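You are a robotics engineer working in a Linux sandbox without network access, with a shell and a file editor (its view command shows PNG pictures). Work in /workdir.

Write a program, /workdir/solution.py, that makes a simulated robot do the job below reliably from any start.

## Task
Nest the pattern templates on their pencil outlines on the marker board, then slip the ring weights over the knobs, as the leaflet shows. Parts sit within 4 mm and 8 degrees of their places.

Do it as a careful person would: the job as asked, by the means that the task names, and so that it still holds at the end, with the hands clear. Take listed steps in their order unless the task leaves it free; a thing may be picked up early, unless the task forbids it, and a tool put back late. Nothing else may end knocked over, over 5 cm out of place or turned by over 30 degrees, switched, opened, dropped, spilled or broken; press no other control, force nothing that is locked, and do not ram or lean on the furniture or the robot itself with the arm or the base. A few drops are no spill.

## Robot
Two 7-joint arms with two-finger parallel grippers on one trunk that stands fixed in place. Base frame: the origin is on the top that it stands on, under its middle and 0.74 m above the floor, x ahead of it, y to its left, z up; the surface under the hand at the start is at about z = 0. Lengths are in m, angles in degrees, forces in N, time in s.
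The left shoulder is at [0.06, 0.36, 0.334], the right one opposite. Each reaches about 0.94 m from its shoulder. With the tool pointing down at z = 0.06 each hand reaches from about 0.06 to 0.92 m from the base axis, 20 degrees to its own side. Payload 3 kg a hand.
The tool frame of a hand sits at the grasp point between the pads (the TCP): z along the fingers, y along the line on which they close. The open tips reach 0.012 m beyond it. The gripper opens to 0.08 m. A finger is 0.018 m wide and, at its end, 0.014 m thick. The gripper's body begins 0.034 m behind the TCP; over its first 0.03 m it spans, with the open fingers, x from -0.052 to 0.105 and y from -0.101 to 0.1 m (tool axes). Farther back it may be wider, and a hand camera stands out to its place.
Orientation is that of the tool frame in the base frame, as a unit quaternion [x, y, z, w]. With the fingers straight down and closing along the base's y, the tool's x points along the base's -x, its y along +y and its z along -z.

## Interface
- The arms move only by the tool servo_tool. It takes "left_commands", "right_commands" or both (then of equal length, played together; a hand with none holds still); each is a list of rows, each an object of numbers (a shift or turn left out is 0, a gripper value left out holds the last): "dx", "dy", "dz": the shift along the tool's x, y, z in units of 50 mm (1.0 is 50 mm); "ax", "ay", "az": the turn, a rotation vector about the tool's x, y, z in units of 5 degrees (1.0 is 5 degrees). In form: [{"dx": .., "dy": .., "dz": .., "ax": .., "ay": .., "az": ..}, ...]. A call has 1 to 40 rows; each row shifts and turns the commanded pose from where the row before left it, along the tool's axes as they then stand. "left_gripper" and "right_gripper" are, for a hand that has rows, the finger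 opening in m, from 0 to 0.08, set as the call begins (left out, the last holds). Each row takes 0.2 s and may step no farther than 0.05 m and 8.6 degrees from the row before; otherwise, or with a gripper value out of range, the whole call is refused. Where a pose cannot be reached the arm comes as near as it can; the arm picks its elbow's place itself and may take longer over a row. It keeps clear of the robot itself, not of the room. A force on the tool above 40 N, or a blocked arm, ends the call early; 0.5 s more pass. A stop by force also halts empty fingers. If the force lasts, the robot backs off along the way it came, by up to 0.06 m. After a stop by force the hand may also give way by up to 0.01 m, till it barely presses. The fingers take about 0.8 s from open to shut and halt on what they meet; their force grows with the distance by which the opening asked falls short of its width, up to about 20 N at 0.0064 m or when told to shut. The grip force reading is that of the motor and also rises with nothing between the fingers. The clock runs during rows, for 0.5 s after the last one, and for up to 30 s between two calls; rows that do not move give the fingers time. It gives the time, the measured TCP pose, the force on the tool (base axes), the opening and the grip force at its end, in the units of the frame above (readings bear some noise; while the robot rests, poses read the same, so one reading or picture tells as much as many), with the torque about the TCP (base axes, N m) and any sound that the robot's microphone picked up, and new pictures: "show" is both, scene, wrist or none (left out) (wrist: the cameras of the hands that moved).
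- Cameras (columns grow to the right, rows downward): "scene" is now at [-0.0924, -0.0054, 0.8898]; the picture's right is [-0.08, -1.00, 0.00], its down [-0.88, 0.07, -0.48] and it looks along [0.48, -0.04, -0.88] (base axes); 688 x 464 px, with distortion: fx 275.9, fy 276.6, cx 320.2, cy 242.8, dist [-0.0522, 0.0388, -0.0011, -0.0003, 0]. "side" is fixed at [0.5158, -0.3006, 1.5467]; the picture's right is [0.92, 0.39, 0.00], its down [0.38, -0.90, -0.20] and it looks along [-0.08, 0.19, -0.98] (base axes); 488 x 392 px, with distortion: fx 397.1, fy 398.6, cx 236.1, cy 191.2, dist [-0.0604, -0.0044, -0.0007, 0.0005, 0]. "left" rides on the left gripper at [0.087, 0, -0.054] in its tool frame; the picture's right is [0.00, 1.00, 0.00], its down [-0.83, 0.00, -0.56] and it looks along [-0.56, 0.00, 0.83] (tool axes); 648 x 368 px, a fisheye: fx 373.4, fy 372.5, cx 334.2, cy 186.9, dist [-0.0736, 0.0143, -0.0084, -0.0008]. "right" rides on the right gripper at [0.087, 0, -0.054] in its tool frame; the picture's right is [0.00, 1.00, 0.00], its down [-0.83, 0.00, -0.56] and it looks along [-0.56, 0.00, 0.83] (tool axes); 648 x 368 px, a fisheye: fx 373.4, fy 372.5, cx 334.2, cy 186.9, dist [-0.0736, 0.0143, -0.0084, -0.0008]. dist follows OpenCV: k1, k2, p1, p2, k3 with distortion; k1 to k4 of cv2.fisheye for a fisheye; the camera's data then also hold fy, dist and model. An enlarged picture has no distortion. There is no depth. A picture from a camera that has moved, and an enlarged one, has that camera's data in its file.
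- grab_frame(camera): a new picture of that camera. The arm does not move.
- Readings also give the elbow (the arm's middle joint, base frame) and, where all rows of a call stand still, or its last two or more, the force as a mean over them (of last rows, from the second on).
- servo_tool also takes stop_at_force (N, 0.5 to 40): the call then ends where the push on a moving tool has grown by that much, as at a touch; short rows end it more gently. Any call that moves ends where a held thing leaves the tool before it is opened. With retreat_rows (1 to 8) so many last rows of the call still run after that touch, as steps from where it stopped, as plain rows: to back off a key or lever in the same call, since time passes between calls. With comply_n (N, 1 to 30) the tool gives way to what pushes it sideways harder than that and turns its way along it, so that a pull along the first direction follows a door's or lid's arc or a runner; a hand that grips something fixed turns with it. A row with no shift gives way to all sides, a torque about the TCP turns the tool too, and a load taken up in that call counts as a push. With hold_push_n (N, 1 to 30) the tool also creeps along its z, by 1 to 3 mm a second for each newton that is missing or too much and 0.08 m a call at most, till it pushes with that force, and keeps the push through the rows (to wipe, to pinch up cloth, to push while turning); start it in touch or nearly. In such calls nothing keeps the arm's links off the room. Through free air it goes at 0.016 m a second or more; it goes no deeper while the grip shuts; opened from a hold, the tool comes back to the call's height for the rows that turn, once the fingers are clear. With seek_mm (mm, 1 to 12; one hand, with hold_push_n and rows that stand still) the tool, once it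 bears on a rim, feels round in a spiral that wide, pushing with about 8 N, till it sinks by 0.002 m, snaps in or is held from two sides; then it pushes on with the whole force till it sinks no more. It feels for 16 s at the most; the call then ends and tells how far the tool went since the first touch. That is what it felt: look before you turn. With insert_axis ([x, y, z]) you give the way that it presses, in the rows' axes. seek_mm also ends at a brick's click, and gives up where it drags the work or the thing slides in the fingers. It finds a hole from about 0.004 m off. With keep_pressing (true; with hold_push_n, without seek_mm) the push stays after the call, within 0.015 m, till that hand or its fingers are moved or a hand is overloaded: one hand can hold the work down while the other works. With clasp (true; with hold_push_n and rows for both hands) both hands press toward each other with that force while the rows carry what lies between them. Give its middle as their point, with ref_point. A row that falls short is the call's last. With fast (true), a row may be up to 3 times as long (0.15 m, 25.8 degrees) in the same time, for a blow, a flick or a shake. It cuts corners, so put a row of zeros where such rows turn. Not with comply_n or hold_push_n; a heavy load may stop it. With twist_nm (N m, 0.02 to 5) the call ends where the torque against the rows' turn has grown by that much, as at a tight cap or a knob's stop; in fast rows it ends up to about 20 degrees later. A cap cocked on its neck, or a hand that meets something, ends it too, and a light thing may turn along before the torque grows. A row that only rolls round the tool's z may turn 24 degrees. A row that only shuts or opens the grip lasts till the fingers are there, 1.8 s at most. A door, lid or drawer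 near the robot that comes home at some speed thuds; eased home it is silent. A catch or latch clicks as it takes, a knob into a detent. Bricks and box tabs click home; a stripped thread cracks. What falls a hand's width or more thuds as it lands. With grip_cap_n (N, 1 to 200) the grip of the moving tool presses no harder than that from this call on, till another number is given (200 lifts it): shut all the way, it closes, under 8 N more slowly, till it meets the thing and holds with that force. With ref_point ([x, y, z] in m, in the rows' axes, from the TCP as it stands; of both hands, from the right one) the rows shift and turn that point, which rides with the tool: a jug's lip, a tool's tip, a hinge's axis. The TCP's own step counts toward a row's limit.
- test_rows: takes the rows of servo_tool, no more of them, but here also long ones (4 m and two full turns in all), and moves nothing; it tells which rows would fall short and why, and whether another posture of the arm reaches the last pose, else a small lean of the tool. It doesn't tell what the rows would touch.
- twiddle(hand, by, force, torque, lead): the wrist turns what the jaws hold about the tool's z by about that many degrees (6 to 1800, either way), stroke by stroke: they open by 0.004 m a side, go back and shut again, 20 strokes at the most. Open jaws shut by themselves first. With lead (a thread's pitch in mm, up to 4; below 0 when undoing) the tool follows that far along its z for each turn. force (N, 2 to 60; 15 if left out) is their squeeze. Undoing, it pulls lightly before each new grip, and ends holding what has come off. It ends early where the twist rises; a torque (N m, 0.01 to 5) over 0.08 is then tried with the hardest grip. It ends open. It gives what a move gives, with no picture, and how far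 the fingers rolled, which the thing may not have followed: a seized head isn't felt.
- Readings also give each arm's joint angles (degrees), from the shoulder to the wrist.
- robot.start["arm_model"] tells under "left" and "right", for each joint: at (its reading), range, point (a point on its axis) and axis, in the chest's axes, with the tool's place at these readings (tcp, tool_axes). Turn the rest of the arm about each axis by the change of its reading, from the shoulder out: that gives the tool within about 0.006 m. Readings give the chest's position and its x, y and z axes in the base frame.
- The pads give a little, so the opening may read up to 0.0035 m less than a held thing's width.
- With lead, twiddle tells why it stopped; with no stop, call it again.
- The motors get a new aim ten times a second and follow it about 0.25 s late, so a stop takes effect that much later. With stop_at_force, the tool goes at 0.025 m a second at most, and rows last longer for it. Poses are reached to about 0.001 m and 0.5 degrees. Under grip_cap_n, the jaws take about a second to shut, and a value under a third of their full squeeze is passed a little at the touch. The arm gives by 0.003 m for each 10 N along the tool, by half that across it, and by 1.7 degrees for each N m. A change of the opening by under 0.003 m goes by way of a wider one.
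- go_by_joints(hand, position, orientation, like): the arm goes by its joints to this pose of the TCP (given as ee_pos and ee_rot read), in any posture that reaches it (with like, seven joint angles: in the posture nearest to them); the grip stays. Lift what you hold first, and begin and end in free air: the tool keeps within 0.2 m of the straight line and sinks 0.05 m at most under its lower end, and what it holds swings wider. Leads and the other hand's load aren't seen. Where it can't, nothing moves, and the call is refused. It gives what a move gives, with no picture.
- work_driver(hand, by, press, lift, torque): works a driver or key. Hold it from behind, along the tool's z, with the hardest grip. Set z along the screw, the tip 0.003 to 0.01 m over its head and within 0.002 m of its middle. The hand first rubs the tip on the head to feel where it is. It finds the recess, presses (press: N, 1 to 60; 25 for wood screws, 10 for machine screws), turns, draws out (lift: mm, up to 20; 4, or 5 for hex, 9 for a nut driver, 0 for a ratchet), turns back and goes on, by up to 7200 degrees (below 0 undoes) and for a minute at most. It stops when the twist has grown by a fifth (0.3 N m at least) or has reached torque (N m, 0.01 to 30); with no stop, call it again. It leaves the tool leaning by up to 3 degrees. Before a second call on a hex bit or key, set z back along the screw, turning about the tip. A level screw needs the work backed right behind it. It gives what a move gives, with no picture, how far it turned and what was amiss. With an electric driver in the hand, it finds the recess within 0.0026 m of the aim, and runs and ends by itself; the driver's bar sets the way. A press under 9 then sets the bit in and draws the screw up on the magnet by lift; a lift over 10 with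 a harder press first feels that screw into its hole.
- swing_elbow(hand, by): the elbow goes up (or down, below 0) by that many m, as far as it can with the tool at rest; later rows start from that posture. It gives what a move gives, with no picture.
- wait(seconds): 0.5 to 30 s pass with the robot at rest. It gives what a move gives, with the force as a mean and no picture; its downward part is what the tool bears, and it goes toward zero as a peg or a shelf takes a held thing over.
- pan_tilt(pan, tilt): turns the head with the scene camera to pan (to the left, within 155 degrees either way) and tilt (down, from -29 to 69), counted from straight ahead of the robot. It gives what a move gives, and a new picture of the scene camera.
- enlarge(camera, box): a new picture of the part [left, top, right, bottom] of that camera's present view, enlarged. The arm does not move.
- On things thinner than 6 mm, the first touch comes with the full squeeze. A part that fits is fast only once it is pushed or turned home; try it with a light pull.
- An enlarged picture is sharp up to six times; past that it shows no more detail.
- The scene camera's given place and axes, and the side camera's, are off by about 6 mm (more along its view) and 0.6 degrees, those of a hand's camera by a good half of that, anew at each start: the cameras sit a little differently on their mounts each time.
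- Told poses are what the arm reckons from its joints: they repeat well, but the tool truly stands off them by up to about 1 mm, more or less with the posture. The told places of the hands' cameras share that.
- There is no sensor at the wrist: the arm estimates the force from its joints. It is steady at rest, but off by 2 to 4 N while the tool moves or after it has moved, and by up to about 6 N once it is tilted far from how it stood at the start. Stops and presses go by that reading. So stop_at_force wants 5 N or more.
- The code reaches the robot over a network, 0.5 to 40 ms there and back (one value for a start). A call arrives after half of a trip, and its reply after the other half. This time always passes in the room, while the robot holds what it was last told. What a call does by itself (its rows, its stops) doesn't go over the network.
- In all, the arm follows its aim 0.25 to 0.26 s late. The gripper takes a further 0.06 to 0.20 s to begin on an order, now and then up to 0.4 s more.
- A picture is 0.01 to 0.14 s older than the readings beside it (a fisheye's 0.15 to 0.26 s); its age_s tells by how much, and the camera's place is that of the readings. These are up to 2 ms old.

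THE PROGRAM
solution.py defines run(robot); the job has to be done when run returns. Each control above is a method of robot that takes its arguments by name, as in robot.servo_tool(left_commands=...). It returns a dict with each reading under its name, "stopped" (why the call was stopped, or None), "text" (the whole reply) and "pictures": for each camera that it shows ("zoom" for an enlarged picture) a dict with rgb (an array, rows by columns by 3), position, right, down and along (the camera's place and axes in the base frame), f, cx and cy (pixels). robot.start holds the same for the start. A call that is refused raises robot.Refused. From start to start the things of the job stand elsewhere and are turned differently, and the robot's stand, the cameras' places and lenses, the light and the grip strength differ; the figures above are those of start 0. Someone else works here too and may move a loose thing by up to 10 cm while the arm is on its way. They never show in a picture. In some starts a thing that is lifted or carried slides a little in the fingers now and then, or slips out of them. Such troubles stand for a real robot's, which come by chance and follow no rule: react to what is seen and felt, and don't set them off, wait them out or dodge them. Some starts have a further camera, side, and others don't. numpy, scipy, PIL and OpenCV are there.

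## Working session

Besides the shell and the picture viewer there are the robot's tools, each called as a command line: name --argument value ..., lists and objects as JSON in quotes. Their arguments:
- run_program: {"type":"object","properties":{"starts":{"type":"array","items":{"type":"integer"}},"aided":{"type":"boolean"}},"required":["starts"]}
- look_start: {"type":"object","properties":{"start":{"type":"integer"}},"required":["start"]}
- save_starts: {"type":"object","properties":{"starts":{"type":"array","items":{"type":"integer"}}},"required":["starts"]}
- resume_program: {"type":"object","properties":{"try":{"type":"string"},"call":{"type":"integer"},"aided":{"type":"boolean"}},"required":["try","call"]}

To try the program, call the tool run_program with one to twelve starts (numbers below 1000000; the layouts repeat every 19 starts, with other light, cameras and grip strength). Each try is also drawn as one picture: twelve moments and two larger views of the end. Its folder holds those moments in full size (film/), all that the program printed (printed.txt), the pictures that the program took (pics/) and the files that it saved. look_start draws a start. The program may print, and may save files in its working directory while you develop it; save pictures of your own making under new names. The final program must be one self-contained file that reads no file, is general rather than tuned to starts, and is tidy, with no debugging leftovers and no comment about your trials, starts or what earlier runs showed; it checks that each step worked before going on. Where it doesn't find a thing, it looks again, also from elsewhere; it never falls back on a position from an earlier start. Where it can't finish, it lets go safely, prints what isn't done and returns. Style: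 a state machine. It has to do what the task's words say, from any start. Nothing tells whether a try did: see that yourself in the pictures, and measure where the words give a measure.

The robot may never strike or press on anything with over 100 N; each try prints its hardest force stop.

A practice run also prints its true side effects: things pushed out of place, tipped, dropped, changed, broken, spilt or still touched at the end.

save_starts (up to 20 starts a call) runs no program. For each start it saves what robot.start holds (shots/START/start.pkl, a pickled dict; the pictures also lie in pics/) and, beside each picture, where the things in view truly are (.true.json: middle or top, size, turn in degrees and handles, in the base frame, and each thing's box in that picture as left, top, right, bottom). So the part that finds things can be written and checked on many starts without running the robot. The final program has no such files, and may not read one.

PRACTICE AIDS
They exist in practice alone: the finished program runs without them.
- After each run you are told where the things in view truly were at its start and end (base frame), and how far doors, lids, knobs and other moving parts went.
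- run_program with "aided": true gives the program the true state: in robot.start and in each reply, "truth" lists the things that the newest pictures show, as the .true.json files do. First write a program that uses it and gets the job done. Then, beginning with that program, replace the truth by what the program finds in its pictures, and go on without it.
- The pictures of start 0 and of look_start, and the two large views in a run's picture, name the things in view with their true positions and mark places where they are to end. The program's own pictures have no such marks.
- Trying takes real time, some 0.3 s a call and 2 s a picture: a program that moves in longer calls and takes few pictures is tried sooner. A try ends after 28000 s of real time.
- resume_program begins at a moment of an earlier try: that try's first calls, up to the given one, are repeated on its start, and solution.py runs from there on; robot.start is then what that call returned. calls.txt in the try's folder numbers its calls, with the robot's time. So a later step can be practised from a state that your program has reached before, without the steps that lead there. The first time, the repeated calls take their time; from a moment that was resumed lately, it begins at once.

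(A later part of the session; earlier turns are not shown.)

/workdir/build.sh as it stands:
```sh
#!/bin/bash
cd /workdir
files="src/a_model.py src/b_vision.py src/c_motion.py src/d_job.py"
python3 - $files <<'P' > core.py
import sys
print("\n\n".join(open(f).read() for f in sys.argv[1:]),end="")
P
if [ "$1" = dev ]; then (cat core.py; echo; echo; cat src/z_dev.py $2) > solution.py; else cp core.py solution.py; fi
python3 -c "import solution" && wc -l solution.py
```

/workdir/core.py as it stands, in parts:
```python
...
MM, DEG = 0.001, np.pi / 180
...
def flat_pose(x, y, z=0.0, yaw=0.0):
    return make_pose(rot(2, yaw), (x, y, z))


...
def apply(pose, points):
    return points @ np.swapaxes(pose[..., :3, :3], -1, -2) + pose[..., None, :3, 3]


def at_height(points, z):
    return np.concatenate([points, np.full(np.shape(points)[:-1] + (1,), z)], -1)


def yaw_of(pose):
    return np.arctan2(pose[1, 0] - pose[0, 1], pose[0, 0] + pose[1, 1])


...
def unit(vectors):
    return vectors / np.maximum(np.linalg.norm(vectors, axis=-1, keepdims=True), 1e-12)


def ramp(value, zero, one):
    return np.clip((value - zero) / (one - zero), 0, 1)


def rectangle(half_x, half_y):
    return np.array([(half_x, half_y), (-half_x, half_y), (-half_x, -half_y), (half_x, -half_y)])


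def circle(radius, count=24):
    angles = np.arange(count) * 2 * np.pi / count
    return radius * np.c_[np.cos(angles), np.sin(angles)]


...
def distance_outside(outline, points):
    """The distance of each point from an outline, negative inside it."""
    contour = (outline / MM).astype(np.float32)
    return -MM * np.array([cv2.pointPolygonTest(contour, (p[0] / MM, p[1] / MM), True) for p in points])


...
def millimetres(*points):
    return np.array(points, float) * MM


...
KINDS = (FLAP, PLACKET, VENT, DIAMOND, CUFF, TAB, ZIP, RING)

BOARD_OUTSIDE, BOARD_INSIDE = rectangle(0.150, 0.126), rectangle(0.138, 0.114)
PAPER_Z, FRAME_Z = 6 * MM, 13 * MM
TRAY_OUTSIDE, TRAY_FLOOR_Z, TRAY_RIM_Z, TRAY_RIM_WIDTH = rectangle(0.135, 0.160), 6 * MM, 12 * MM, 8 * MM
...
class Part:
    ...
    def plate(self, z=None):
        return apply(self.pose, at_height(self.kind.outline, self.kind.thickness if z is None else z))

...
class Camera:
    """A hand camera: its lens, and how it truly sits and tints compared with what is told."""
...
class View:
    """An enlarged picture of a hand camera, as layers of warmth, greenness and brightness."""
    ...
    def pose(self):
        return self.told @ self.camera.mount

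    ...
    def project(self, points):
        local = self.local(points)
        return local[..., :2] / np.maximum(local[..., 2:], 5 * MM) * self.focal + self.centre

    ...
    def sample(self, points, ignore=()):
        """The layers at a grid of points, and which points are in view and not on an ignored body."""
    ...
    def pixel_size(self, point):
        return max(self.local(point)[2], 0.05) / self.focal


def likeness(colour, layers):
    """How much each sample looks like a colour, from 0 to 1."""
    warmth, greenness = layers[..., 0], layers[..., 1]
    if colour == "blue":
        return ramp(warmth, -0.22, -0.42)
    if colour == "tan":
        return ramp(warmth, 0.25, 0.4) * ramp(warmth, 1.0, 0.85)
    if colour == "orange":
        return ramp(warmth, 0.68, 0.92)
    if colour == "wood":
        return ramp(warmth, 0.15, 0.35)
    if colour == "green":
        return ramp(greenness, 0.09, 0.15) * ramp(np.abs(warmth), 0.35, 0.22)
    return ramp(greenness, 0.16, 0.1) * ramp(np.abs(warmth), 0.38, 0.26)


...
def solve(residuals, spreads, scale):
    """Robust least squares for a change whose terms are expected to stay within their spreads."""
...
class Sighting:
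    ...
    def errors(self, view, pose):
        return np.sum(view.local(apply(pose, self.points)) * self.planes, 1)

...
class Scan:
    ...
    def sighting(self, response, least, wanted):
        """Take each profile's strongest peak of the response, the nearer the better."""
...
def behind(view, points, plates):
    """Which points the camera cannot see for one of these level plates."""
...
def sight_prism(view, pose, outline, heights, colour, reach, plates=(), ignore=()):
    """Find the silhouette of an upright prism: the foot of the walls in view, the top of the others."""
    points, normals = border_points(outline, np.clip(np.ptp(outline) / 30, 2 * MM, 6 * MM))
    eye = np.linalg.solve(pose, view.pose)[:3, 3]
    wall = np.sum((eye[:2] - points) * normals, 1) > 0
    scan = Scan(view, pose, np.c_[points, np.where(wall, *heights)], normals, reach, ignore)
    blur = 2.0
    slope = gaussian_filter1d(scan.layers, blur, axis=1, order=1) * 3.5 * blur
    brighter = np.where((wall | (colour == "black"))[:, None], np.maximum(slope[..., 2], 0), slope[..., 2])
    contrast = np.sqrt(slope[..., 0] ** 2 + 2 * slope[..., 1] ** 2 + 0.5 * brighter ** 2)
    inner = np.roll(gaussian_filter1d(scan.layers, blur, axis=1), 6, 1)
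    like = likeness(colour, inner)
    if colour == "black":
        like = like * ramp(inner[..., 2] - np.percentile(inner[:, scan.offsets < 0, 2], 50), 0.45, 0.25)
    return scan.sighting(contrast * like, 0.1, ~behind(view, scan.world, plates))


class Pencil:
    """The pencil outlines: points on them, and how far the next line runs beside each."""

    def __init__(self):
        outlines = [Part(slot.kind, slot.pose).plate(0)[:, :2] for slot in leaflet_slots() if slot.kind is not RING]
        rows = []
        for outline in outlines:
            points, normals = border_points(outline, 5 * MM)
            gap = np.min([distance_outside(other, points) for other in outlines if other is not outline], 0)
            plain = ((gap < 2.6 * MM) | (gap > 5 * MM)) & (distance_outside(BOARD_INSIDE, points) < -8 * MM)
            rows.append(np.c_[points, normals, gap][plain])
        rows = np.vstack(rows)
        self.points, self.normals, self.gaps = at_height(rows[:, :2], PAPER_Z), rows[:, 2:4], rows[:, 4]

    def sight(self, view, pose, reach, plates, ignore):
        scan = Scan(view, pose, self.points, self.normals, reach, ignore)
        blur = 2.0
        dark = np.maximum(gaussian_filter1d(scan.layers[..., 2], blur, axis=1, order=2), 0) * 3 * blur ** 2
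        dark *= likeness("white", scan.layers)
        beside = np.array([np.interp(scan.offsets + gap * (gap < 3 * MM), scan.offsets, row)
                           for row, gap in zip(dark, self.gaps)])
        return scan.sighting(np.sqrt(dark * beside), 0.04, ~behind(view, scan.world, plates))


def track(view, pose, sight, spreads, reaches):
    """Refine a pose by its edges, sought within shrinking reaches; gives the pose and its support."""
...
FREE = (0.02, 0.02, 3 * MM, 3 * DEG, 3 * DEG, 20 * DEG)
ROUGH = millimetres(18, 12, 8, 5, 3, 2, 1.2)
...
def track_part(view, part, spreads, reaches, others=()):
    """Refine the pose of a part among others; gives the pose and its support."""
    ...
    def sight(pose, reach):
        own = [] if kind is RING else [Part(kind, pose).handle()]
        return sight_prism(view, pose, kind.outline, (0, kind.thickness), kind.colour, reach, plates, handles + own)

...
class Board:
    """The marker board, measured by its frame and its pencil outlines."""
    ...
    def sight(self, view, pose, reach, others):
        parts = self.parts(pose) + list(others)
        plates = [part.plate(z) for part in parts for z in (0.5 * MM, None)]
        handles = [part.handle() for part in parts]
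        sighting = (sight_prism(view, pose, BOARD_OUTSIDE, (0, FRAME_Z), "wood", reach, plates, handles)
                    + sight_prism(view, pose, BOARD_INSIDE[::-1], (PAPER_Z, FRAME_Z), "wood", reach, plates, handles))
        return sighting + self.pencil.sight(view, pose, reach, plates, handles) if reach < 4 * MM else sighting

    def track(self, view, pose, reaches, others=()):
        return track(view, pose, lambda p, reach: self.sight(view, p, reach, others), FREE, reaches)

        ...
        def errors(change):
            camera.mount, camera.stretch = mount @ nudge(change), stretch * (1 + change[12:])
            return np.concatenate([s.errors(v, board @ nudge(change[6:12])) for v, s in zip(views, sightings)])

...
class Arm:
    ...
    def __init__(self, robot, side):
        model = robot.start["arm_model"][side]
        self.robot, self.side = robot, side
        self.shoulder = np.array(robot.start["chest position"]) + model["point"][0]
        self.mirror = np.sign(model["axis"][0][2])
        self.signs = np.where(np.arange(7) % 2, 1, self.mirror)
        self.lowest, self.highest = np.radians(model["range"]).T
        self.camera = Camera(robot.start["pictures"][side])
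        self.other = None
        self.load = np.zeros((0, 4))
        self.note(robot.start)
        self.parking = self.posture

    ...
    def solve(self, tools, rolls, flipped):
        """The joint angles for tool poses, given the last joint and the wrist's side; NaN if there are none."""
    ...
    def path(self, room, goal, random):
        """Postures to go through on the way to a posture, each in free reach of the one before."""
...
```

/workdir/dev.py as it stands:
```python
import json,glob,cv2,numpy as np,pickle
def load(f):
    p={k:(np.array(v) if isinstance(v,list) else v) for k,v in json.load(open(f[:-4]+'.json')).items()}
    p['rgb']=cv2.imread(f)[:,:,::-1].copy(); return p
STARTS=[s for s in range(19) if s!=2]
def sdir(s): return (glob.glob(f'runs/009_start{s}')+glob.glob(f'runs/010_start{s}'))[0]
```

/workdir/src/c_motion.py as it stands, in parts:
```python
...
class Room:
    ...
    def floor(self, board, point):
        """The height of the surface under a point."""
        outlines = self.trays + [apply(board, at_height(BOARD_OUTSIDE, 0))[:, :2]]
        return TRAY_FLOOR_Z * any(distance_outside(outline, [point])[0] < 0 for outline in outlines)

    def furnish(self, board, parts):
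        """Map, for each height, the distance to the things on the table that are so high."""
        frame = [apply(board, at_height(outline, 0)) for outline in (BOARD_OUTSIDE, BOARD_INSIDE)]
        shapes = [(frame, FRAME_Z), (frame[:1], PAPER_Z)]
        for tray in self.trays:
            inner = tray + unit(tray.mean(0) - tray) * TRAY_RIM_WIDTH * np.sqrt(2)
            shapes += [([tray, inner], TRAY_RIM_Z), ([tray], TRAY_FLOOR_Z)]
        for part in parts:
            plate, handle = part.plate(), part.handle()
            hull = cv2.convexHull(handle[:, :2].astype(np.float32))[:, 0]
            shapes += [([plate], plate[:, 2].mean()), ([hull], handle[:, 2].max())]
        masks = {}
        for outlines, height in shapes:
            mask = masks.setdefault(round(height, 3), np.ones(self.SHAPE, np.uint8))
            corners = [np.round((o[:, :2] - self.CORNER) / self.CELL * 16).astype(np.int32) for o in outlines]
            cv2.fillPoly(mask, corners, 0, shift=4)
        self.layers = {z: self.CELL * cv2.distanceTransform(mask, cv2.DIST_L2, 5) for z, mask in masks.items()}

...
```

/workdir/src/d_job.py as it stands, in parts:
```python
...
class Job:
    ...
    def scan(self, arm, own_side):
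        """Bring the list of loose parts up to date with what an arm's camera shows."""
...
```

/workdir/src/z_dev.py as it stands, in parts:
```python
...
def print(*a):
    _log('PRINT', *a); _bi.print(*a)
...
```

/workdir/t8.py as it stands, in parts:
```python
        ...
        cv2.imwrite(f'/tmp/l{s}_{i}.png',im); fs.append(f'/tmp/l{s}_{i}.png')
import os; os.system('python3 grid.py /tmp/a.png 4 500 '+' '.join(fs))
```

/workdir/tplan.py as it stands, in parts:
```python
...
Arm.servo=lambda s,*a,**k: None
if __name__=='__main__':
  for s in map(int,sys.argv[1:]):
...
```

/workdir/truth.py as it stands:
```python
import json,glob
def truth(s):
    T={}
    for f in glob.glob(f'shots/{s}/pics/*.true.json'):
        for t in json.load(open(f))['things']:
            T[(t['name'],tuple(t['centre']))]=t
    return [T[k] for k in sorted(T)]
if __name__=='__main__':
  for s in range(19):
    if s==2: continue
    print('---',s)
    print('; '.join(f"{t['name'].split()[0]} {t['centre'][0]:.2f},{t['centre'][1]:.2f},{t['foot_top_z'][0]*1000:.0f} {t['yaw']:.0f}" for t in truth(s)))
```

```bash
cd /workdir; ls runs/011_start0; head -60 runs/011_start0/log.txt; tail -3 runs/011_start0/log.txt | cut -c1-100
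cat > vc.py <<'E'
# vision cases: load & draw
import sys,pickle,glob,os
import core
from core import *
from dev import load
np.set_printoptions(precision=2,suppress=True,linewidth=170)
KN={k.name:k for k in KINDS}
def p6(T): return np.r_[T[:3,3]*1000,np.degrees(Rotation.from_matrix(T[:3,:3]).as_euler('ZYX'))[::-1]]
def rel(a,b): return p6(np.linalg.solve(a,b))
def P(x): return Part(KN[x[0]],x[1])
_B=Board()
class Run:
    def __init__(s,d):
        s.d=d if os.path.exists(d) else 'runs/'+d.replace('_','_start'); s.start,s.rec,s.cases=pickle.load(open(s.d+'/rec.pkl','rb'))
        s.ok=[r for r in s.rec if not isinstance(r[2],str)]
        ns=[i+1 for i,r in enumerate(s.ok) if r[0]=='enlarge']
        s.files=dict(zip(ns,sorted(glob.glob(s.d+'/pics/*_zoom.png'),key=lambda f:int(os.path.basename(f).split('_')[0]))))
    def pic(s,n): return load(s.files[n])
    def view(s,c):
        side=s.ok[c['n']-1][1]['camera']
        cam=Camera(s.start['pictures'][side]); cam.mount,cam.stretch,cam.tint,cam.calibrated=c['mount'],c['stretch'],c['tint'],c['cal']
        p=s.pic(c['n']); v=View(p,cam,c['w']); v.rgb=p['rgb']; v.side=side; return v
LAST={}
_tr=core.track
def _track(view,pose,sight,spreads,reaches):
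    def s2(p,r):
        LAST['s']=x=sight(p,r); return x
    return _tr(view,pose,s2,spreads,reaches)
core.track=_track
def draw(v,pose,im=None,S=2,outl=None):
    if im is None: im=cv2.resize(v.rgb[:,:,::-1],None,fx=S,fy=S,interpolation=cv2.INTER_CUBIC); m=cv2.resize(v.clear,None,fx=S,fy=S); cv2.drawContours(im,cv2.findContours(m,cv2.RETR_LIST,1)[0],-1,(255,0,255),1)
    s=LAST['s']; e=s.errors(v,pose)
    for u,x in zip((v.project(apply(pose,s.points))+.5)*S-.5,e):
        cv2.circle(im,tuple(np.round(u*16).astype(int)),28,(0,255,0) if abs(x)<max(.0005,v.pixel_size(pose[:3,3])) else (0,0,255),-1,cv2.LINE_AA,4)
    if outl is not None: cv2.polylines(im,[np.round(((v.project(outl)+.5)*S-.5)*16).astype(np.int32)],True,(255,255,0),1,cv2.LINE_AA,4)
    return im
def redo(R,c,v=None):
    v=v or R.view(c); a=c['args']
    if c['what']=='board':
        for sl,x in zip(_B.slots,a[3]): sl.seat=x
        return v,*_B.track(v,a[0],a[1],[P(x) for x in a[2]])
    if c['what']=='part': return v,*track_part(v,P(a[0]),a[1],a[2],[P(x) for x in a[3]])
def montage(ims,cols,w,out='/tmp/a.png'):
    ims=[cv2.resize(i,(w,w),interpolation=cv2.INTER_AREA) for i in ims]
    while len(ims)%cols: ims.append(ims[0]*0)
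    cv2.imwrite(out,np.vstack([np.hstack(ims[i:i+cols]) for i in range(0,len(ims),cols)]))
if __name__=='__main__':
    ims=[]
    for a in sys.argv[1:]:
        if '_' in a: R=Run(a); continue
        n=int(a); im=None; best={}
        for c in R.cases:
            if c['n']==n and c['what']!='rec':
                key=(c['what'],tuple(np.round(c['args'][0][1][:2,3],2)) if c['what']=='part' else 0)
                if key not in best or c['args'][-1]>best[key]['args'][-1]: best[key]=c
        for c in best.values():
            v,p,sup=redo(R,c); print(n,c['what'],round(sup,2),len(LAST['s'].points),LAST['s'].sought,p6(p))
            im=draw(v,p,im,outl=Part(KN[c['args'][0][0]],p).plate() if c['what']=='part' else None)
        if im is None: im=cv2.resize(R.pic(n)['rgb'][:,:,::-1],None,fx=2,fy=2)
        cv2.putText(im,f'{R.d[5:]} {n}',(5,40),0,1.2,(0,0,255),2); ims.append(im)
    k=len(ims); cols=1 if k==1 else 2 if k<=4 else 3 if k<=9 else 4
    montage(ims,cols,{1:900,2:750,3:560,4:450}[cols])
E
```

```text
calls.txt
film
film.png
log.txt
pics
printed.txt
rec.pkl
solution.py
[  0     0s r   0 c   0] RAISE_HANDS
[  1     1s r   1 c   0]     arrival [ 1.   0.2 -0. ] [-0.   -0.11  0.  ]
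[  2     3s r   2 c   0]     arrival [ 0.9 -0.7  0.6] [0. 0. 0.]
[  3     4s r   3 c   0]     go left [379.7  298.88 439.27] [ 21. -29. -10. 129.  -0. 100.  13.] dq 1.1
[  4     6s r   4 c   0]     go right [ 379.7  -298.72  439.27] [ 21. -29. -10. 129.  -0. 100.  13.] dq 1.0
[  4     6s r   4 c   0]     arrival [ 0.03 -0.68  0.2 ] [-0.09 -0.02 -0.13]
[  4     6s r   4 c   0] SURVEY
[ 10    11s r  10 c   2]     board v10 sup 0.77 d [-5.03  2.84 11.11] [ 0.29  0.29 -0.33]
[ 10    11s r  10 c   2]     board v10 sup 0.34 d [ 5.02 -1.56 10.3 ] [ 0.4  -0.05 -0.5 ]
[ 10    11s r  17 c   9]   board [338.62   1.69   0.  ] [  0.     0.   165.66] leaflet [533.96   7.     0.  ] [0.   0.   0.79] table [755.57 623.14] 2
[ 10    11s r  17 c   9] CALIBRATE
[ 11    19s r  21 c   9]     go left [329.28  13.7  229.72] [ 52.   1.  -0. 131.   0.  68.  -0.] dq 1.6
[ 13    20s r  23 c   9]     board v13 sup 0.82 d [ 5.6  -4.37 10.49] [ 0.42 -0.01 -0.03]
[ 14    23s r  24 c   9]     go left [333.6   -0.97 114.14] [ 54.   9.  -3. 144.  21.  30.  61.] dq 3.6
[ 16    24s r  26 c   9]     board v16 sup 0.36 d [10.29 -7.49  6.35] [1.42 2.98 0.09]
[ 16    24s r  26 c   9] PRINT CALIBRATE: the board's outlines are not clear
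[ 16    24s r  26 c   9] RECOVER
[ 18    27s r  28 c   9] SURVEY
[ 19    30s r  29 c   9]     go left [370.52 391.77 439.27] [-11. -31.   5. 130.  -0. 101.  -7.] dq 0.5
[ 26    35s r  37 c  11]     board v26 sup 0.72 d [ 3.46 -3.83 -0.3 ] [ 0.1  -0.37 -0.98]
[ 26    35s r  37 c  11]     board v26 sup 0.40 d [-3.42  3.79 -4.32] [-0.26  0.32 -1.06]
[ 26    35s r  44 c  18]   board [331.56  12.37   0.  ] [  0.     0.   165.02] leaflet [534.09   5.     0.  ] [0.   0.   1.79] table [755.5  623.11] 2
[ 26    35s r  44 c  18] CALIBRATE
[ 27    45s r  48 c  18]     go left [322.2   24.36 229.72] [ 52.  -1.   0. 134.   0.  68.   0.] dq 4.5
[ 29    46s r  50 c  18]     board v29 sup 0.84 d [-4.07  4.14 10.25] [ 0.44 -0.01  0.61]
[ 30    48s r  51 c  18]     go left [326.55   9.7  114.14] [ 53.   8.  -1. 147.  21.  29.  61.] dq 5.4
[ 32    49s r  53 c  18]     board v32 sup 0.23 d [-0.35  4.02 -0.08] [0.22 0.06 0.46]
[ 32    49s r  53 c  18] PRINT CALIBRATE: the board's outlines are not clear
[ 32    49s r  53 c  18] RECOVER
[ 34    52s r  55 c  18] SURVEY
[ 35    55s r  57 c  18]     go left [360.36 391.76 439.27] [-11. -32.   5. 132.  -0. 101.  -7.] dq 0.7
[ 35    55s r  57 c  18]     arrival [0.72 0.04 0.25] [ 0.34 -0.13  0.06]
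[ 42    61s r  65 c  20]     board v42 sup 0.72 d [ 3.5  -3.9  -0.34] [ 0.1  -0.37 -0.98]
[ 42    61s r  65 c  20]     board v42 sup 0.40 d [-3.45  3.84 -4.3 ] [-0.27  0.33 -1.06]
[ 42    61s r  71 c  27]   board [331.54  12.43   0.  ] [  0.     0.   165.02] leaflet [534.09   5.     0.  ] [0.   0.   1.79] table [755.5  623.07] 2
[ 42    61s r  71 c  27] CALIBRATE
[ 43    70s r  76 c  27]     go left [322.17  24.42 229.72] [ 52.  -1.   0. 134.   0.  68.   0.] dq 3.0
[ 45    71s r  78 c  27]     board v45 sup 0.84 d [-4.03  4.32 10.42] [ 0.45 -0.    0.6 ]
[ 46    73s r  79 c  27]     go left [326.52   9.76 114.14] [ 53.   8.  -1. 147.  21.  29.  61.] dq 3.9
[ 46    73s r  79 c  27]     arrival [-0.18  0.67  0.41] [-0.23 -0.01 -0.15]
[ 48    74s r  81 c  27]     board v48 sup 0.22 d [-0.39  4.01 -0.14] [0.18 0.09 0.49]
[ 48    74s r  81 c  27] PRINT CALIBRATE: the board's outlines are not clear
[ 48    74s r  81 c  27] RECOVER
[ 50    78s r  83 c  27] SURVEY
[ 51    80s r  84 c  27]     go left [398.5  391.73 439.27] [-11. -26.   5. 126.  -0. 100.  -6.] dq 0.8
[ 58    86s r  91 c  29]     board v58 sup 0.72 d [ 3.49 -3.86 -0.31] [ 0.11 -0.37 -0.98]
[ 58    86s r  92 c  29]     board v58 sup 0.41 d [-3.44  3.83 -4.32] [-0.27  0.33 -1.06]
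[ 58    86s r  97 c  35]   board [331.54  12.4    0.  ] [  0.     0.   165.02] leaflet [538.   8.   0.] [0.   0.   0.63] table [756.56 622.62] 2
[ 58    86s r  97 c  35] CALIBRATE
[ 59    94s r 100 c  35]     go left [322.17  24.39 229.72] [ 52.  -1.   0. 134.  -0.  68.   0.] dq 2.9
[ 61    95s r 102 c  35]     board v61 sup 0.84 d [-4.01  4.18 10.31] [ 0.46 -0.01  0.59]
[ 62    98s r 103 c  35]     go left [326.52   9.73 114.14] [ 53.   8.  -1. 147.  21.  29.  61.] dq 4.0
[ 62    98s r 103 c  35]     arrival [-0.19  0.78  0.11] [-0.03  0.16 -0.24]
[ 64    99s r 104 c  35]     board v64 sup 0.23 d [-0.27  4.02 -0.22] [0.2  0.11 0.47]
[ 64    99s r 104 c  35] PRINT CALIBRATE: the board's outlines are not clear
[ 64    99s r 104 c  35] RECOVER
[ 66   102s r 106 c  35] SURVEY
[ 67   104s r 107 c  35]     go left [404.47 391.66 439.27] [-11. -24.   5. 125.  -0. 100.  -6.] dq 0.9
[ 67   104s r 107 c  35]     arrival [-0.16  0.54 -0.52] [ 0.09 -0.27  0.13]
[ 74   110s r 114 c  37]     board v74 sup 0.72 d [ 3.49 -3.87 -0.33] [ 0.1  -0.37 -0.98]
[177   261s r 263 c  79]     go left [401.15 391.72 439.27] [-11. -25.   5. 126.   0. 100.  -6.] dq 
[177   261s r 263 c  79]     arrival [ 0.72  0.68 -0.07] [ 0.23 -0.13  0.04]
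[178   262s r 264 c  79] PRINT Not done: pocket flap (step 2), pocket flap (step 2), vent gusset (st
```

```bash
cd /workdir && python3 vc.py 011_0 10 13 16 32
```

```text
10 board 0.77 587 721 [338.19   8.03  11.11   0.29   0.29 165.67]
13 board 0.82 595 667 [334.28   7.31  10.49   0.42  -0.01 165.64]
16 board 0.36 229 525 [330.51  11.5    6.35   1.42   2.98 165.75]
32 board 0.23 185 564 [330.86   8.39  -0.08   0.22   0.06 165.49]
```

View /tmp/a.png

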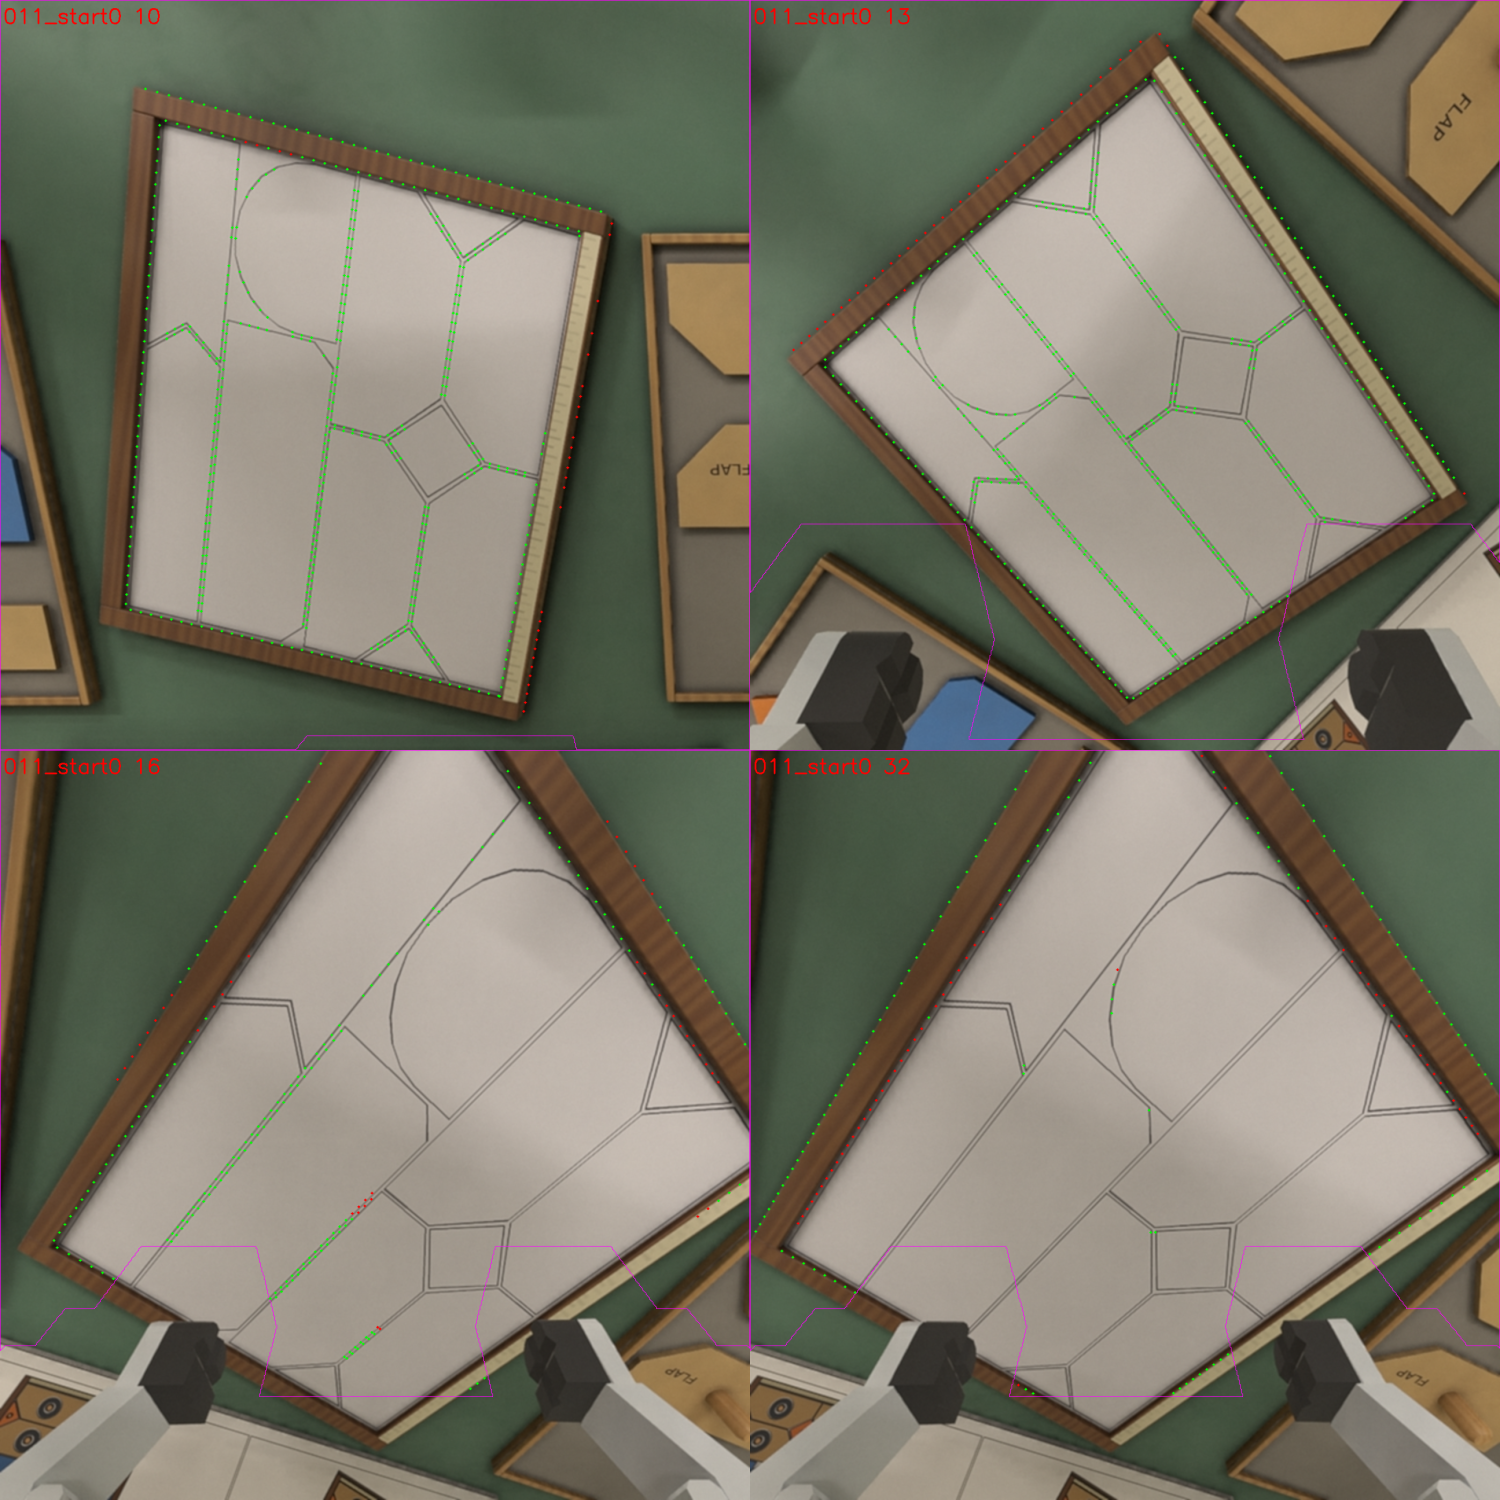

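```bash
cd /workdir && cat > t9.py <<'E'
from vc import *
import vc
R=Run('011_0'); B=Board()
C={c['n']:c for c in R.cases if c['args'][-1]>.2 and abs(yaw_of(c['args'][0])/DEG-165)<5}
v0,p0,_=redo(R,C[13])
# pretend error is all in the mount
true=flat_pose(.334,.011,0,165*DEG)
mount=np.linalg.solve(v0.told,true@np.linalg.solve(p0,v0.told)); print(p6(mount))
V=[];PS=[]
for n in (10,13,16,26,29,32):
    c=dict(C[n]); c['mount']=mount; v=R.view(c)
    if v.side!='left': v=R.view(C[n]); st=C[n]['args'][-2]
    else: st=true
    p,s=track(v,st,lambda p,r:B.pencil.sight(v,p,r,(),()),FREE,millimetres(5,4,3,3,2,1.2,1.2)); print(n,v.side,round(s,2),p6(p)); V.append(v);PS.append(p)
# rectified
ims=[]
for v,p in list(zip(V,PS))[:3]+[(V[3],PS[3])]:
    k=5; g=np.stack(np.meshgrid(np.arange(-160*k,160*k),np.arange(-160*k,160*k)),-1)/k*MM
    im=cv2.remap(v.rgb[:,:,::-1].copy(),v.project(apply(p,at_height(g,PAPER_Z))).astype(np.float32),None,cv2.INTER_CUBIC)
    ims.append(im)
# per-segment residuals
for sl in B.slots[:11]:
    o=Part(sl.kind,sl.pose).plate(0)[:,:2]; row=[]
    for a,b in zip(o,np.roll(o,-1,0)):
        n=unit(b-a)[::-1]*(1,-1); t=np.linspace(.25,.75,20)[:,None,None]; off=np.arange(-4,4.01,.05)*MM
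        if distance_outside(BOARD_INSIDE,[(a+b)/2])[0]>-.004: row.append('-'); continue
        pts=at_height(a+(b-a)*t+off[:,None]*n,PAPER_Z)
        L,_=V[1].sample(apply(PS[1],pts)); pr=L[...,2].mean(0); d=gaussian_filter1d(pr,5,order=2)
        pk=[f'{off[i]*1000:.2f}' for i in range(10,len(d)-10) if d[i]>d[i-1] and d[i]>=d[i+1] and d[i]>.4*d.max()]
        row.append('/'.join(pk))
    print(sl.kind.name,row)
# frame edge profiles
import matplotlib
E
python3 t9.py
```

```text
[ 1.11 -4.22  9.43  0.25  0.17  0.7 ]
10 left 1.0 [330.68  11.76  -0.94  -0.09  -0.08 165.01]
13 left 1.0 [333.99  10.97  -0.24  -0.22  -0.09 164.99]
16 left 1.0 [333.69  11.71  -0.4   -0.04  -0.32 165.02]
26 right 1.0 [331.57  12.63  -0.49   0.21  -0.41 165.03]
29 left 1.0 [334.01  10.91  -0.5   -0.21  -0.08 164.98]
32 left 1.0 [333.82  11.62  -0.4   -0.03  -0.31 165.  ]
pocket flap ['-', '0.05/2.25', '0.10/2.80', '-0.15/2.00', '0.15/2.40', '-']
pocket flap ['-', '-', '0.10/2.40', '0.05/1.95', '0.10/2.70', '-0.25/1.95']
vent gusset ['0.05/2.25', '-0.10/2.40', '-']
vent gusset ['-0.05/2.20', '-0.00/2.30', '-']
diamond gusset ['-0.00/2.65', '-0.05/2.65', '-0.05/2.60', '-0.00/2.60']
pocket flap ['0.05/2.05', '-', '-0.00/2.50', '-0.00/2.15', '0.05/2.75', '-0.10/2.05']
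pocket flap ['-0.05/2.05', '-0.05/2.10', '0.10/2.70', '0.05/1.95', '0.15/2.40', '-']
zip guard ['-', '-0.10', '0.25', '0.15', '0.10', '0.10/2.60', '0.20/2.60', '0.25', '-0.00', '0.15', '-0.05', '0.05/2.85', '-0.10', '-0.05/2.05', '-']
cuff ['-0.05/2.05', '-', '-0.05', '-0.10/2.00', '0.10', '-0.15']
sleeve tab ['-', '0.05/2.25', '0.25/2.15', '0.05', '-']
placket ['-', '-0.05/2.00', '0.15/2.05', '-0.00/2.25', '-']Traceback (most recent call last):
  File "/workdir/t9.py", line 33, in <module>
    import matplotlib
ModuleNotFoundError: No module named 'matplotlib'
```

```bash
cd /workdir && sed -i '/^# per-segment/,$d' t9.py && cat >> t9.py <<'E'
rows=[]
for name,c,n in (('+y',(0,.114),(0,1)),('+x',(.138,0),(1,0)),('-y',(0,-.114),(0,-1)),('-x',(-.138,0),(-1,0))):
    c=np.array(c);n=np.array(n,float);t=n[::-1]
    for v,p in list(zip(V,PS))[:4]:
        off=np.arange(-14,22.01,.025)*MM
        pts=at_height(c+t*np.linspace(-.02,.03,50)[:,None,None]+off[:,None]*n,PAPER_Z)
        eye=np.linalg.solve(p,v.pose)[:3,3]; slope=((c-eye[:2])@n)/(eye[2]-PAPER_Z)
        im=cv2.remap(v.rgb[:,:,::-1].copy(),v.project(apply(p,pts)).astype(np.float32),None,cv2.INTER_CUBIC)
        im=(255*(im/255.)**.6).astype(np.uint8)
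        for k in range(-14,23,2): cv2.line(im,((k+14)*40,0),((k+14)*40,14 if k in(0,12) else 5),(0,0,255))
        cv2.putText(im,f'{name} s{slope:.2f} h{eye[2]:.2f}',(0,35),0,.6,(255,0,0),1); rows.append(im); rows.append(im[:2]*0)
cv2.imwrite('/tmp/a.png',np.vstack(rows))
E
python3 t9.py >/dev/null
```

```text
(no output)
```

View /tmp/a.png

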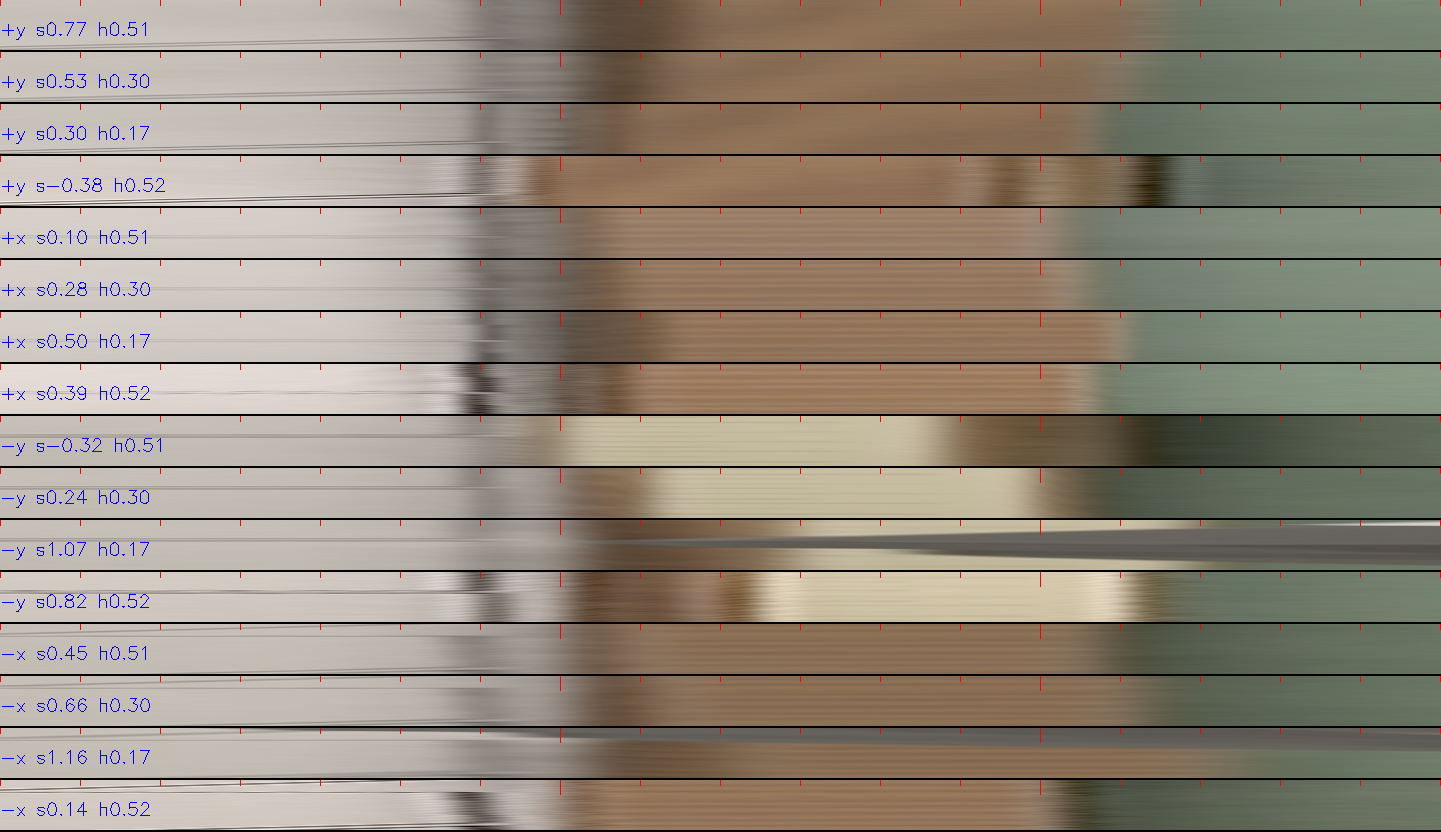

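```bash
cd /workdir && python3 -c "
from truth import truth
for t in truth(0)[:5]: print(t)
import json; print([k for k in json.load(open('shots/0/pics/000_scene.true.json'))])
"; ls start0 start0/pics; cat start0/pics/000_side.json
```

```text
{'name': 'cuff template', 'centre': [0.368, -0.272, 0.021], 'size': [0.18, 0.06, 0.03], 'yaw': -90.0, 'tilt': 0, 'foot_top_z': [0.006, 0.036]}
{'name': 'diamond gusset template', 'centre': [0.271, -0.285, 0.021], 'size': [0.054, 0.054, 0.03], 'yaw': -4.0, 'tilt': 0, 'foot_top_z': [0.006, 0.036]}
{'name': 'marker board', 'centre': [0.334, 0.011, 0.007], 'size': [0.3, 0.252, 0.013], 'yaw': 165.0, 'tilt': 0, 'foot_top_z': [0.0, 0.013], 'box': [-48, -171, 173, 131]}
{'name': 'placket template', 'centre': [0.457, -0.268, 0.021], 'size': [0.17, 0.04, 0.03], 'yaw': -90.0, 'tilt': 0, 'foot_top_z': [0.006, 0.036], 'box': [-45, 80, -32, 112]}
{'name': 'pocket flap template', 'centre': [0.275, 0.268, 0.021], 'size': [0.135, 0.059, 0.03], 'yaw': 90.0, 'tilt': 0, 'foot_top_z': [0.006, 0.036], 'box': [85, -181, 261, -84]}
['time_s', 'things']
start0:
pics

start0/pics:
000_left.json
000_left.png
000_right.json
000_right.png
000_scene.json
000_scene.png
000_side.json
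000_side.png
{"position": [0.5158, -0.3006, 1.5467], "right": [0.9227, 0.3855, 0.0], "down": [0.3775, -0.9035, -0.2028], "along": [-0.0782, 0.1872, -0.9792], "f": 397.1, "cx": 236.1, "cy": 191.2, "fy": 398.6, "dist": [-0.0604, -0.0044, -0.0007, 0.0005, 0], "model": "radial", "age_s": 0.035}
```

```bash
cd /workdir && cat > ed.py <<'E'
def sub(f,*pairs):
    p='/workdir/src/'+{'a':'a_model','b':'b_vision','c':'c_motion','d':'d_job','z':'z_dev'}[f]+'.py'; s=open(p).read()
    for a,b in zip(pairs[::2],pairs[1::2]):
        assert s.count(a)==1,(s.count(a),a)
        s=s.replace(a,b)
    open(p,'w').write(s)
def between(f,a,b,new):
    p='/workdir/src/'+{'a':'a_model','b':'b_vision','c':'c_motion','d':'d_job','z':'z_dev'}[f]+'.py'; s=open(p).read()
    assert s.count(a)==1,(s.count(a),a)
    i=s.index(a); j=s.index(b,i) if b else len(s)
    open(p,'w').write(s[:i]+new+s[j:])
E
python3 - <<'E'
from ed import *
sub('a',"rectangle(0.150, 0.126), rectangle(0.138, 0.114)","rectangle(0.1502, 0.1262), rectangle(0.1383, 0.1143)","PAPER_Z, FRAME_Z = 6 * MM","PAPER_Z, FRAME_Z = 8.8 * MM")
sub('b',"gap < 2.6 * MM","gap < 3 * MM")
between('c','        outlines = self.trays + [apply(board','    def furnish','''        if distance_outside(apply(board, at_height(BOARD_OUTSIDE, 0))[:, :2], [point])[0] < 0:
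            return PAPER_Z
        return TRAY_FLOOR_Z * any(distance_outside(tray, [point])[0] < 0 for tray in self.trays)

''')
E
./build.sh dev; python3 vc.py 011_0 10 13 16 32 48 26
```

```text
1554 solution.py
10 board 0.94 738 760 [338.14   7.79   7.84   0.21   0.17 165.6 ]
13 board 0.97 703 704 [334.34   7.2    7.16   0.26   0.01 165.63]
16 board 0.96 533 545 [335.13  10.57   7.2   -0.12   0.26 165.57]
32 board 0.31 189 597 [331.07   8.66  -0.47   0.24   0.14 165.45]
48 board 0.31 189 600 [331.09   8.75  -0.51   0.23   0.14 165.48]
26 board 0.94 722 760 [331.57  13.1   -4.1   -0.02  -0.24 164.95]
```

```bash
cd /workdir && cat > /tmp/t.py <<'E'
from vc import *
import vc
R=Run('011_0'); B=Board()
c=[c for c in R.cases if c['n']==32][0]; v=R.view(c); p=c['args'][0]
for r in ROUGH:
    p0=p
    p,s=B.track(v,p,[r]); S=LAST['s']; print(r,p6(p),len(S.points),S.sought)
    for key in sorted({(round(abs(x[0]),4)*np.sign(x[0]) if round(abs(x[0]),4) in(.1502,.1383) else 0,round(abs(x[1]),4)*np.sign(x[1]) if round(abs(x[1]),4) in(.1262,.1143) else 0) for x in S.points}):
        m=(np.isclose(S.points[:,0],key[0])if key[0] else np.isclose(S.points[:,1],key[1]))
        if m.any() and r>.007: print('   ',np.array(key)*1000,m.sum(),np.percentile(S.errors(v,p0)[m]*1000,[10,50,90]),np.percentile(S.errors(v,p)[m]*1000,[10,50,90]))
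E
PYTHONPATH=. python3 /tmp/t.py
```

```text
Traceback (most recent call last):
  File "/tmp/t.py", line 1, in <module>
    from vc import *
  File "/workdir/vc.py", line 3, in <module>
    import core
  File "/workdir/core.py", line 11, in <module>
    import cv2
ModuleNotFoundError: No module named 'cv2'
```

```bash
cd /workdir && python3 - < /tmp/t.py
```

```text
0.018000000000000002 [332.78   9.2    2.19  -0.12   0.11 165.41] 210 216
    [-150.2    0. ] 12 [-8.34 -0.88 -0.16] [-4.88  2.52  2.89]
    [-138.3    0. ] 11 [8.79 9.7  9.85] [5.79 6.33 6.43]
    [   0.  -126.2] 20 [2.93 3.77 4.01] [3.12 3.16 3.2 ]
    [   0.  -114.3] 23 [3.69 4.19 5.73] [4.66 4.83 5.41]
    [  0.  114.3] 42 [2.62 3.27 3.67] [-0.12  0.08  0.17]
    [  0.  126.2] 42 [-3.93 -3.28 -2.73] [-0.23 -0.14 -0.07]
    [138.3   0. ] 34 [-1.95 -0.98 -0.13] [-0.51  0.02  0.25]
    [150.2   0. ] 26 [0.28 0.67 1.06] [-0.18 -0.15 -0.12]
0.012 [332.27   8.81   1.19  -0.09  -0.02 165.41] 207 212
    [-150.2    0. ] 10 [1.61 2.47 2.83] [0.36 1.23 1.53]
    [-138.3    0. ] 11 [5.78 6.34 6.46] [7.07 7.58 7.69]
    [   0.  -126.2] 19 [3.11 3.15 3.23] [1.94 2.16 2.23]
    [   0.  -114.3] 23 [4.65 4.83 5.43] [5.55 5.82 6.66]
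    [  0.  114.3] 42 [-0.06  0.02  0.13] [-0.24 -0.08  0.  ]
    [  0.  126.2] 42 [-0.23 -0.12 -0.05] [-0.12 -0.08 -0.04]
    [138.3   0. ] 33 [-0.43  0.06  0.2 ] [-0.51 -0.01  0.14]
    [150.2   0. ] 27 [-0.16 -0.12 -0.08] [-0.13 -0.1  -0.06]
0.008 [331.24   8.54  -0.42   0.13   0.13 165.47] 174 213
    [-150.2    0. ] 9 [1.19 1.23 1.4 ] [-0.2   0.    0.06]
    [   0.  -126.2] 19 [1.94 2.17 2.22] [0.05 0.14 0.33]
    [   0.  -114.3] 2 [5.41 5.46 5.5 ] [7.56 7.6  7.64]
    [  0.  114.3] 42 [-0.25 -0.07  0.04] [-0.33 -0.14 -0.02]
    [  0.  126.2] 42 [-0.12 -0.08 -0.04] [-0.13 -0.1  -0.06]
    [138.3   0. ] 33 [-0.54 -0.01  0.13] [-0.65 -0.08  0.13]
    [150.2   0. ] 27 [-0.13 -0.11 -0.06] [-0.26 -0.19 -0.14]
0.005 [331.16   8.52  -0.51   0.11   0.16 165.47] 176 220
0.003 [331.55   9.18  -0.07   0.7    0.04 165.45] 298 598
0.002 [331.28   8.9   -0.26   0.45   0.12 165.46] 290 597
0.0012 [331.07   8.66  -0.47   0.24   0.14 165.45] 189 597
```

```bash
cd /workdir && python3 - <<'E'
from ed import *
between('b','        sighting = (sight_prism(view, pose, BOARD_OUTSIDE','        return sighting + self.pencil','''        sighting = sight_prism(view, pose, BOARD_OUTSIDE, (0, FRAME_Z), "not green", reach, plates, handles)
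''')
sub('b','''    if colour == "green":
''','''    if colour == "not green":
        return 1 - likeness("green", layers)
    if colour == "green":
''')
between('b','    inner = np.roll(gaussian_filter1d(scan.layers','class Pencil','''    smooth = gaussian_filter1d(scan.layers, blur, axis=1)
    like = likeness(colour, smooth)
    if colour == "black":
        like = like * ramp(smooth[..., 2] - np.median(smooth[:, scan.offsets < 0, 2]), 0.45, 0.25)
    fitting = np.roll(like, 6, 1) * (1 - 0.6 * np.roll(like, -6, 1))
    return scan.sighting(contrast * fitting, 0.07, ~behind(view, scan.world, plates))


''')
E
./build.sh dev; python3 vc.py 011_0 10 13 16 32 48 26
```

```text
1556 solution.py
10 board 1.0 592 592 [338.08   7.95   8.05   0.13   0.09 165.57]
13 board 0.97 551 551 [334.33   7.11   6.72   0.31  -0.07 165.61]
16 board 0.38 213 461 [334.75  10.92   3.31   4.85  -0.74 165.87]
32 board 0.46 262 471 [335.74  10.04   3.52   0.55  -2.33 165.27]
48 board 0.3 190 479 [335.07   9.28   3.03   0.54  -2.24 164.67]
26 board 0.92 592 592 [331.58  13.29  -4.42  -0.    -0.17 164.92]
```

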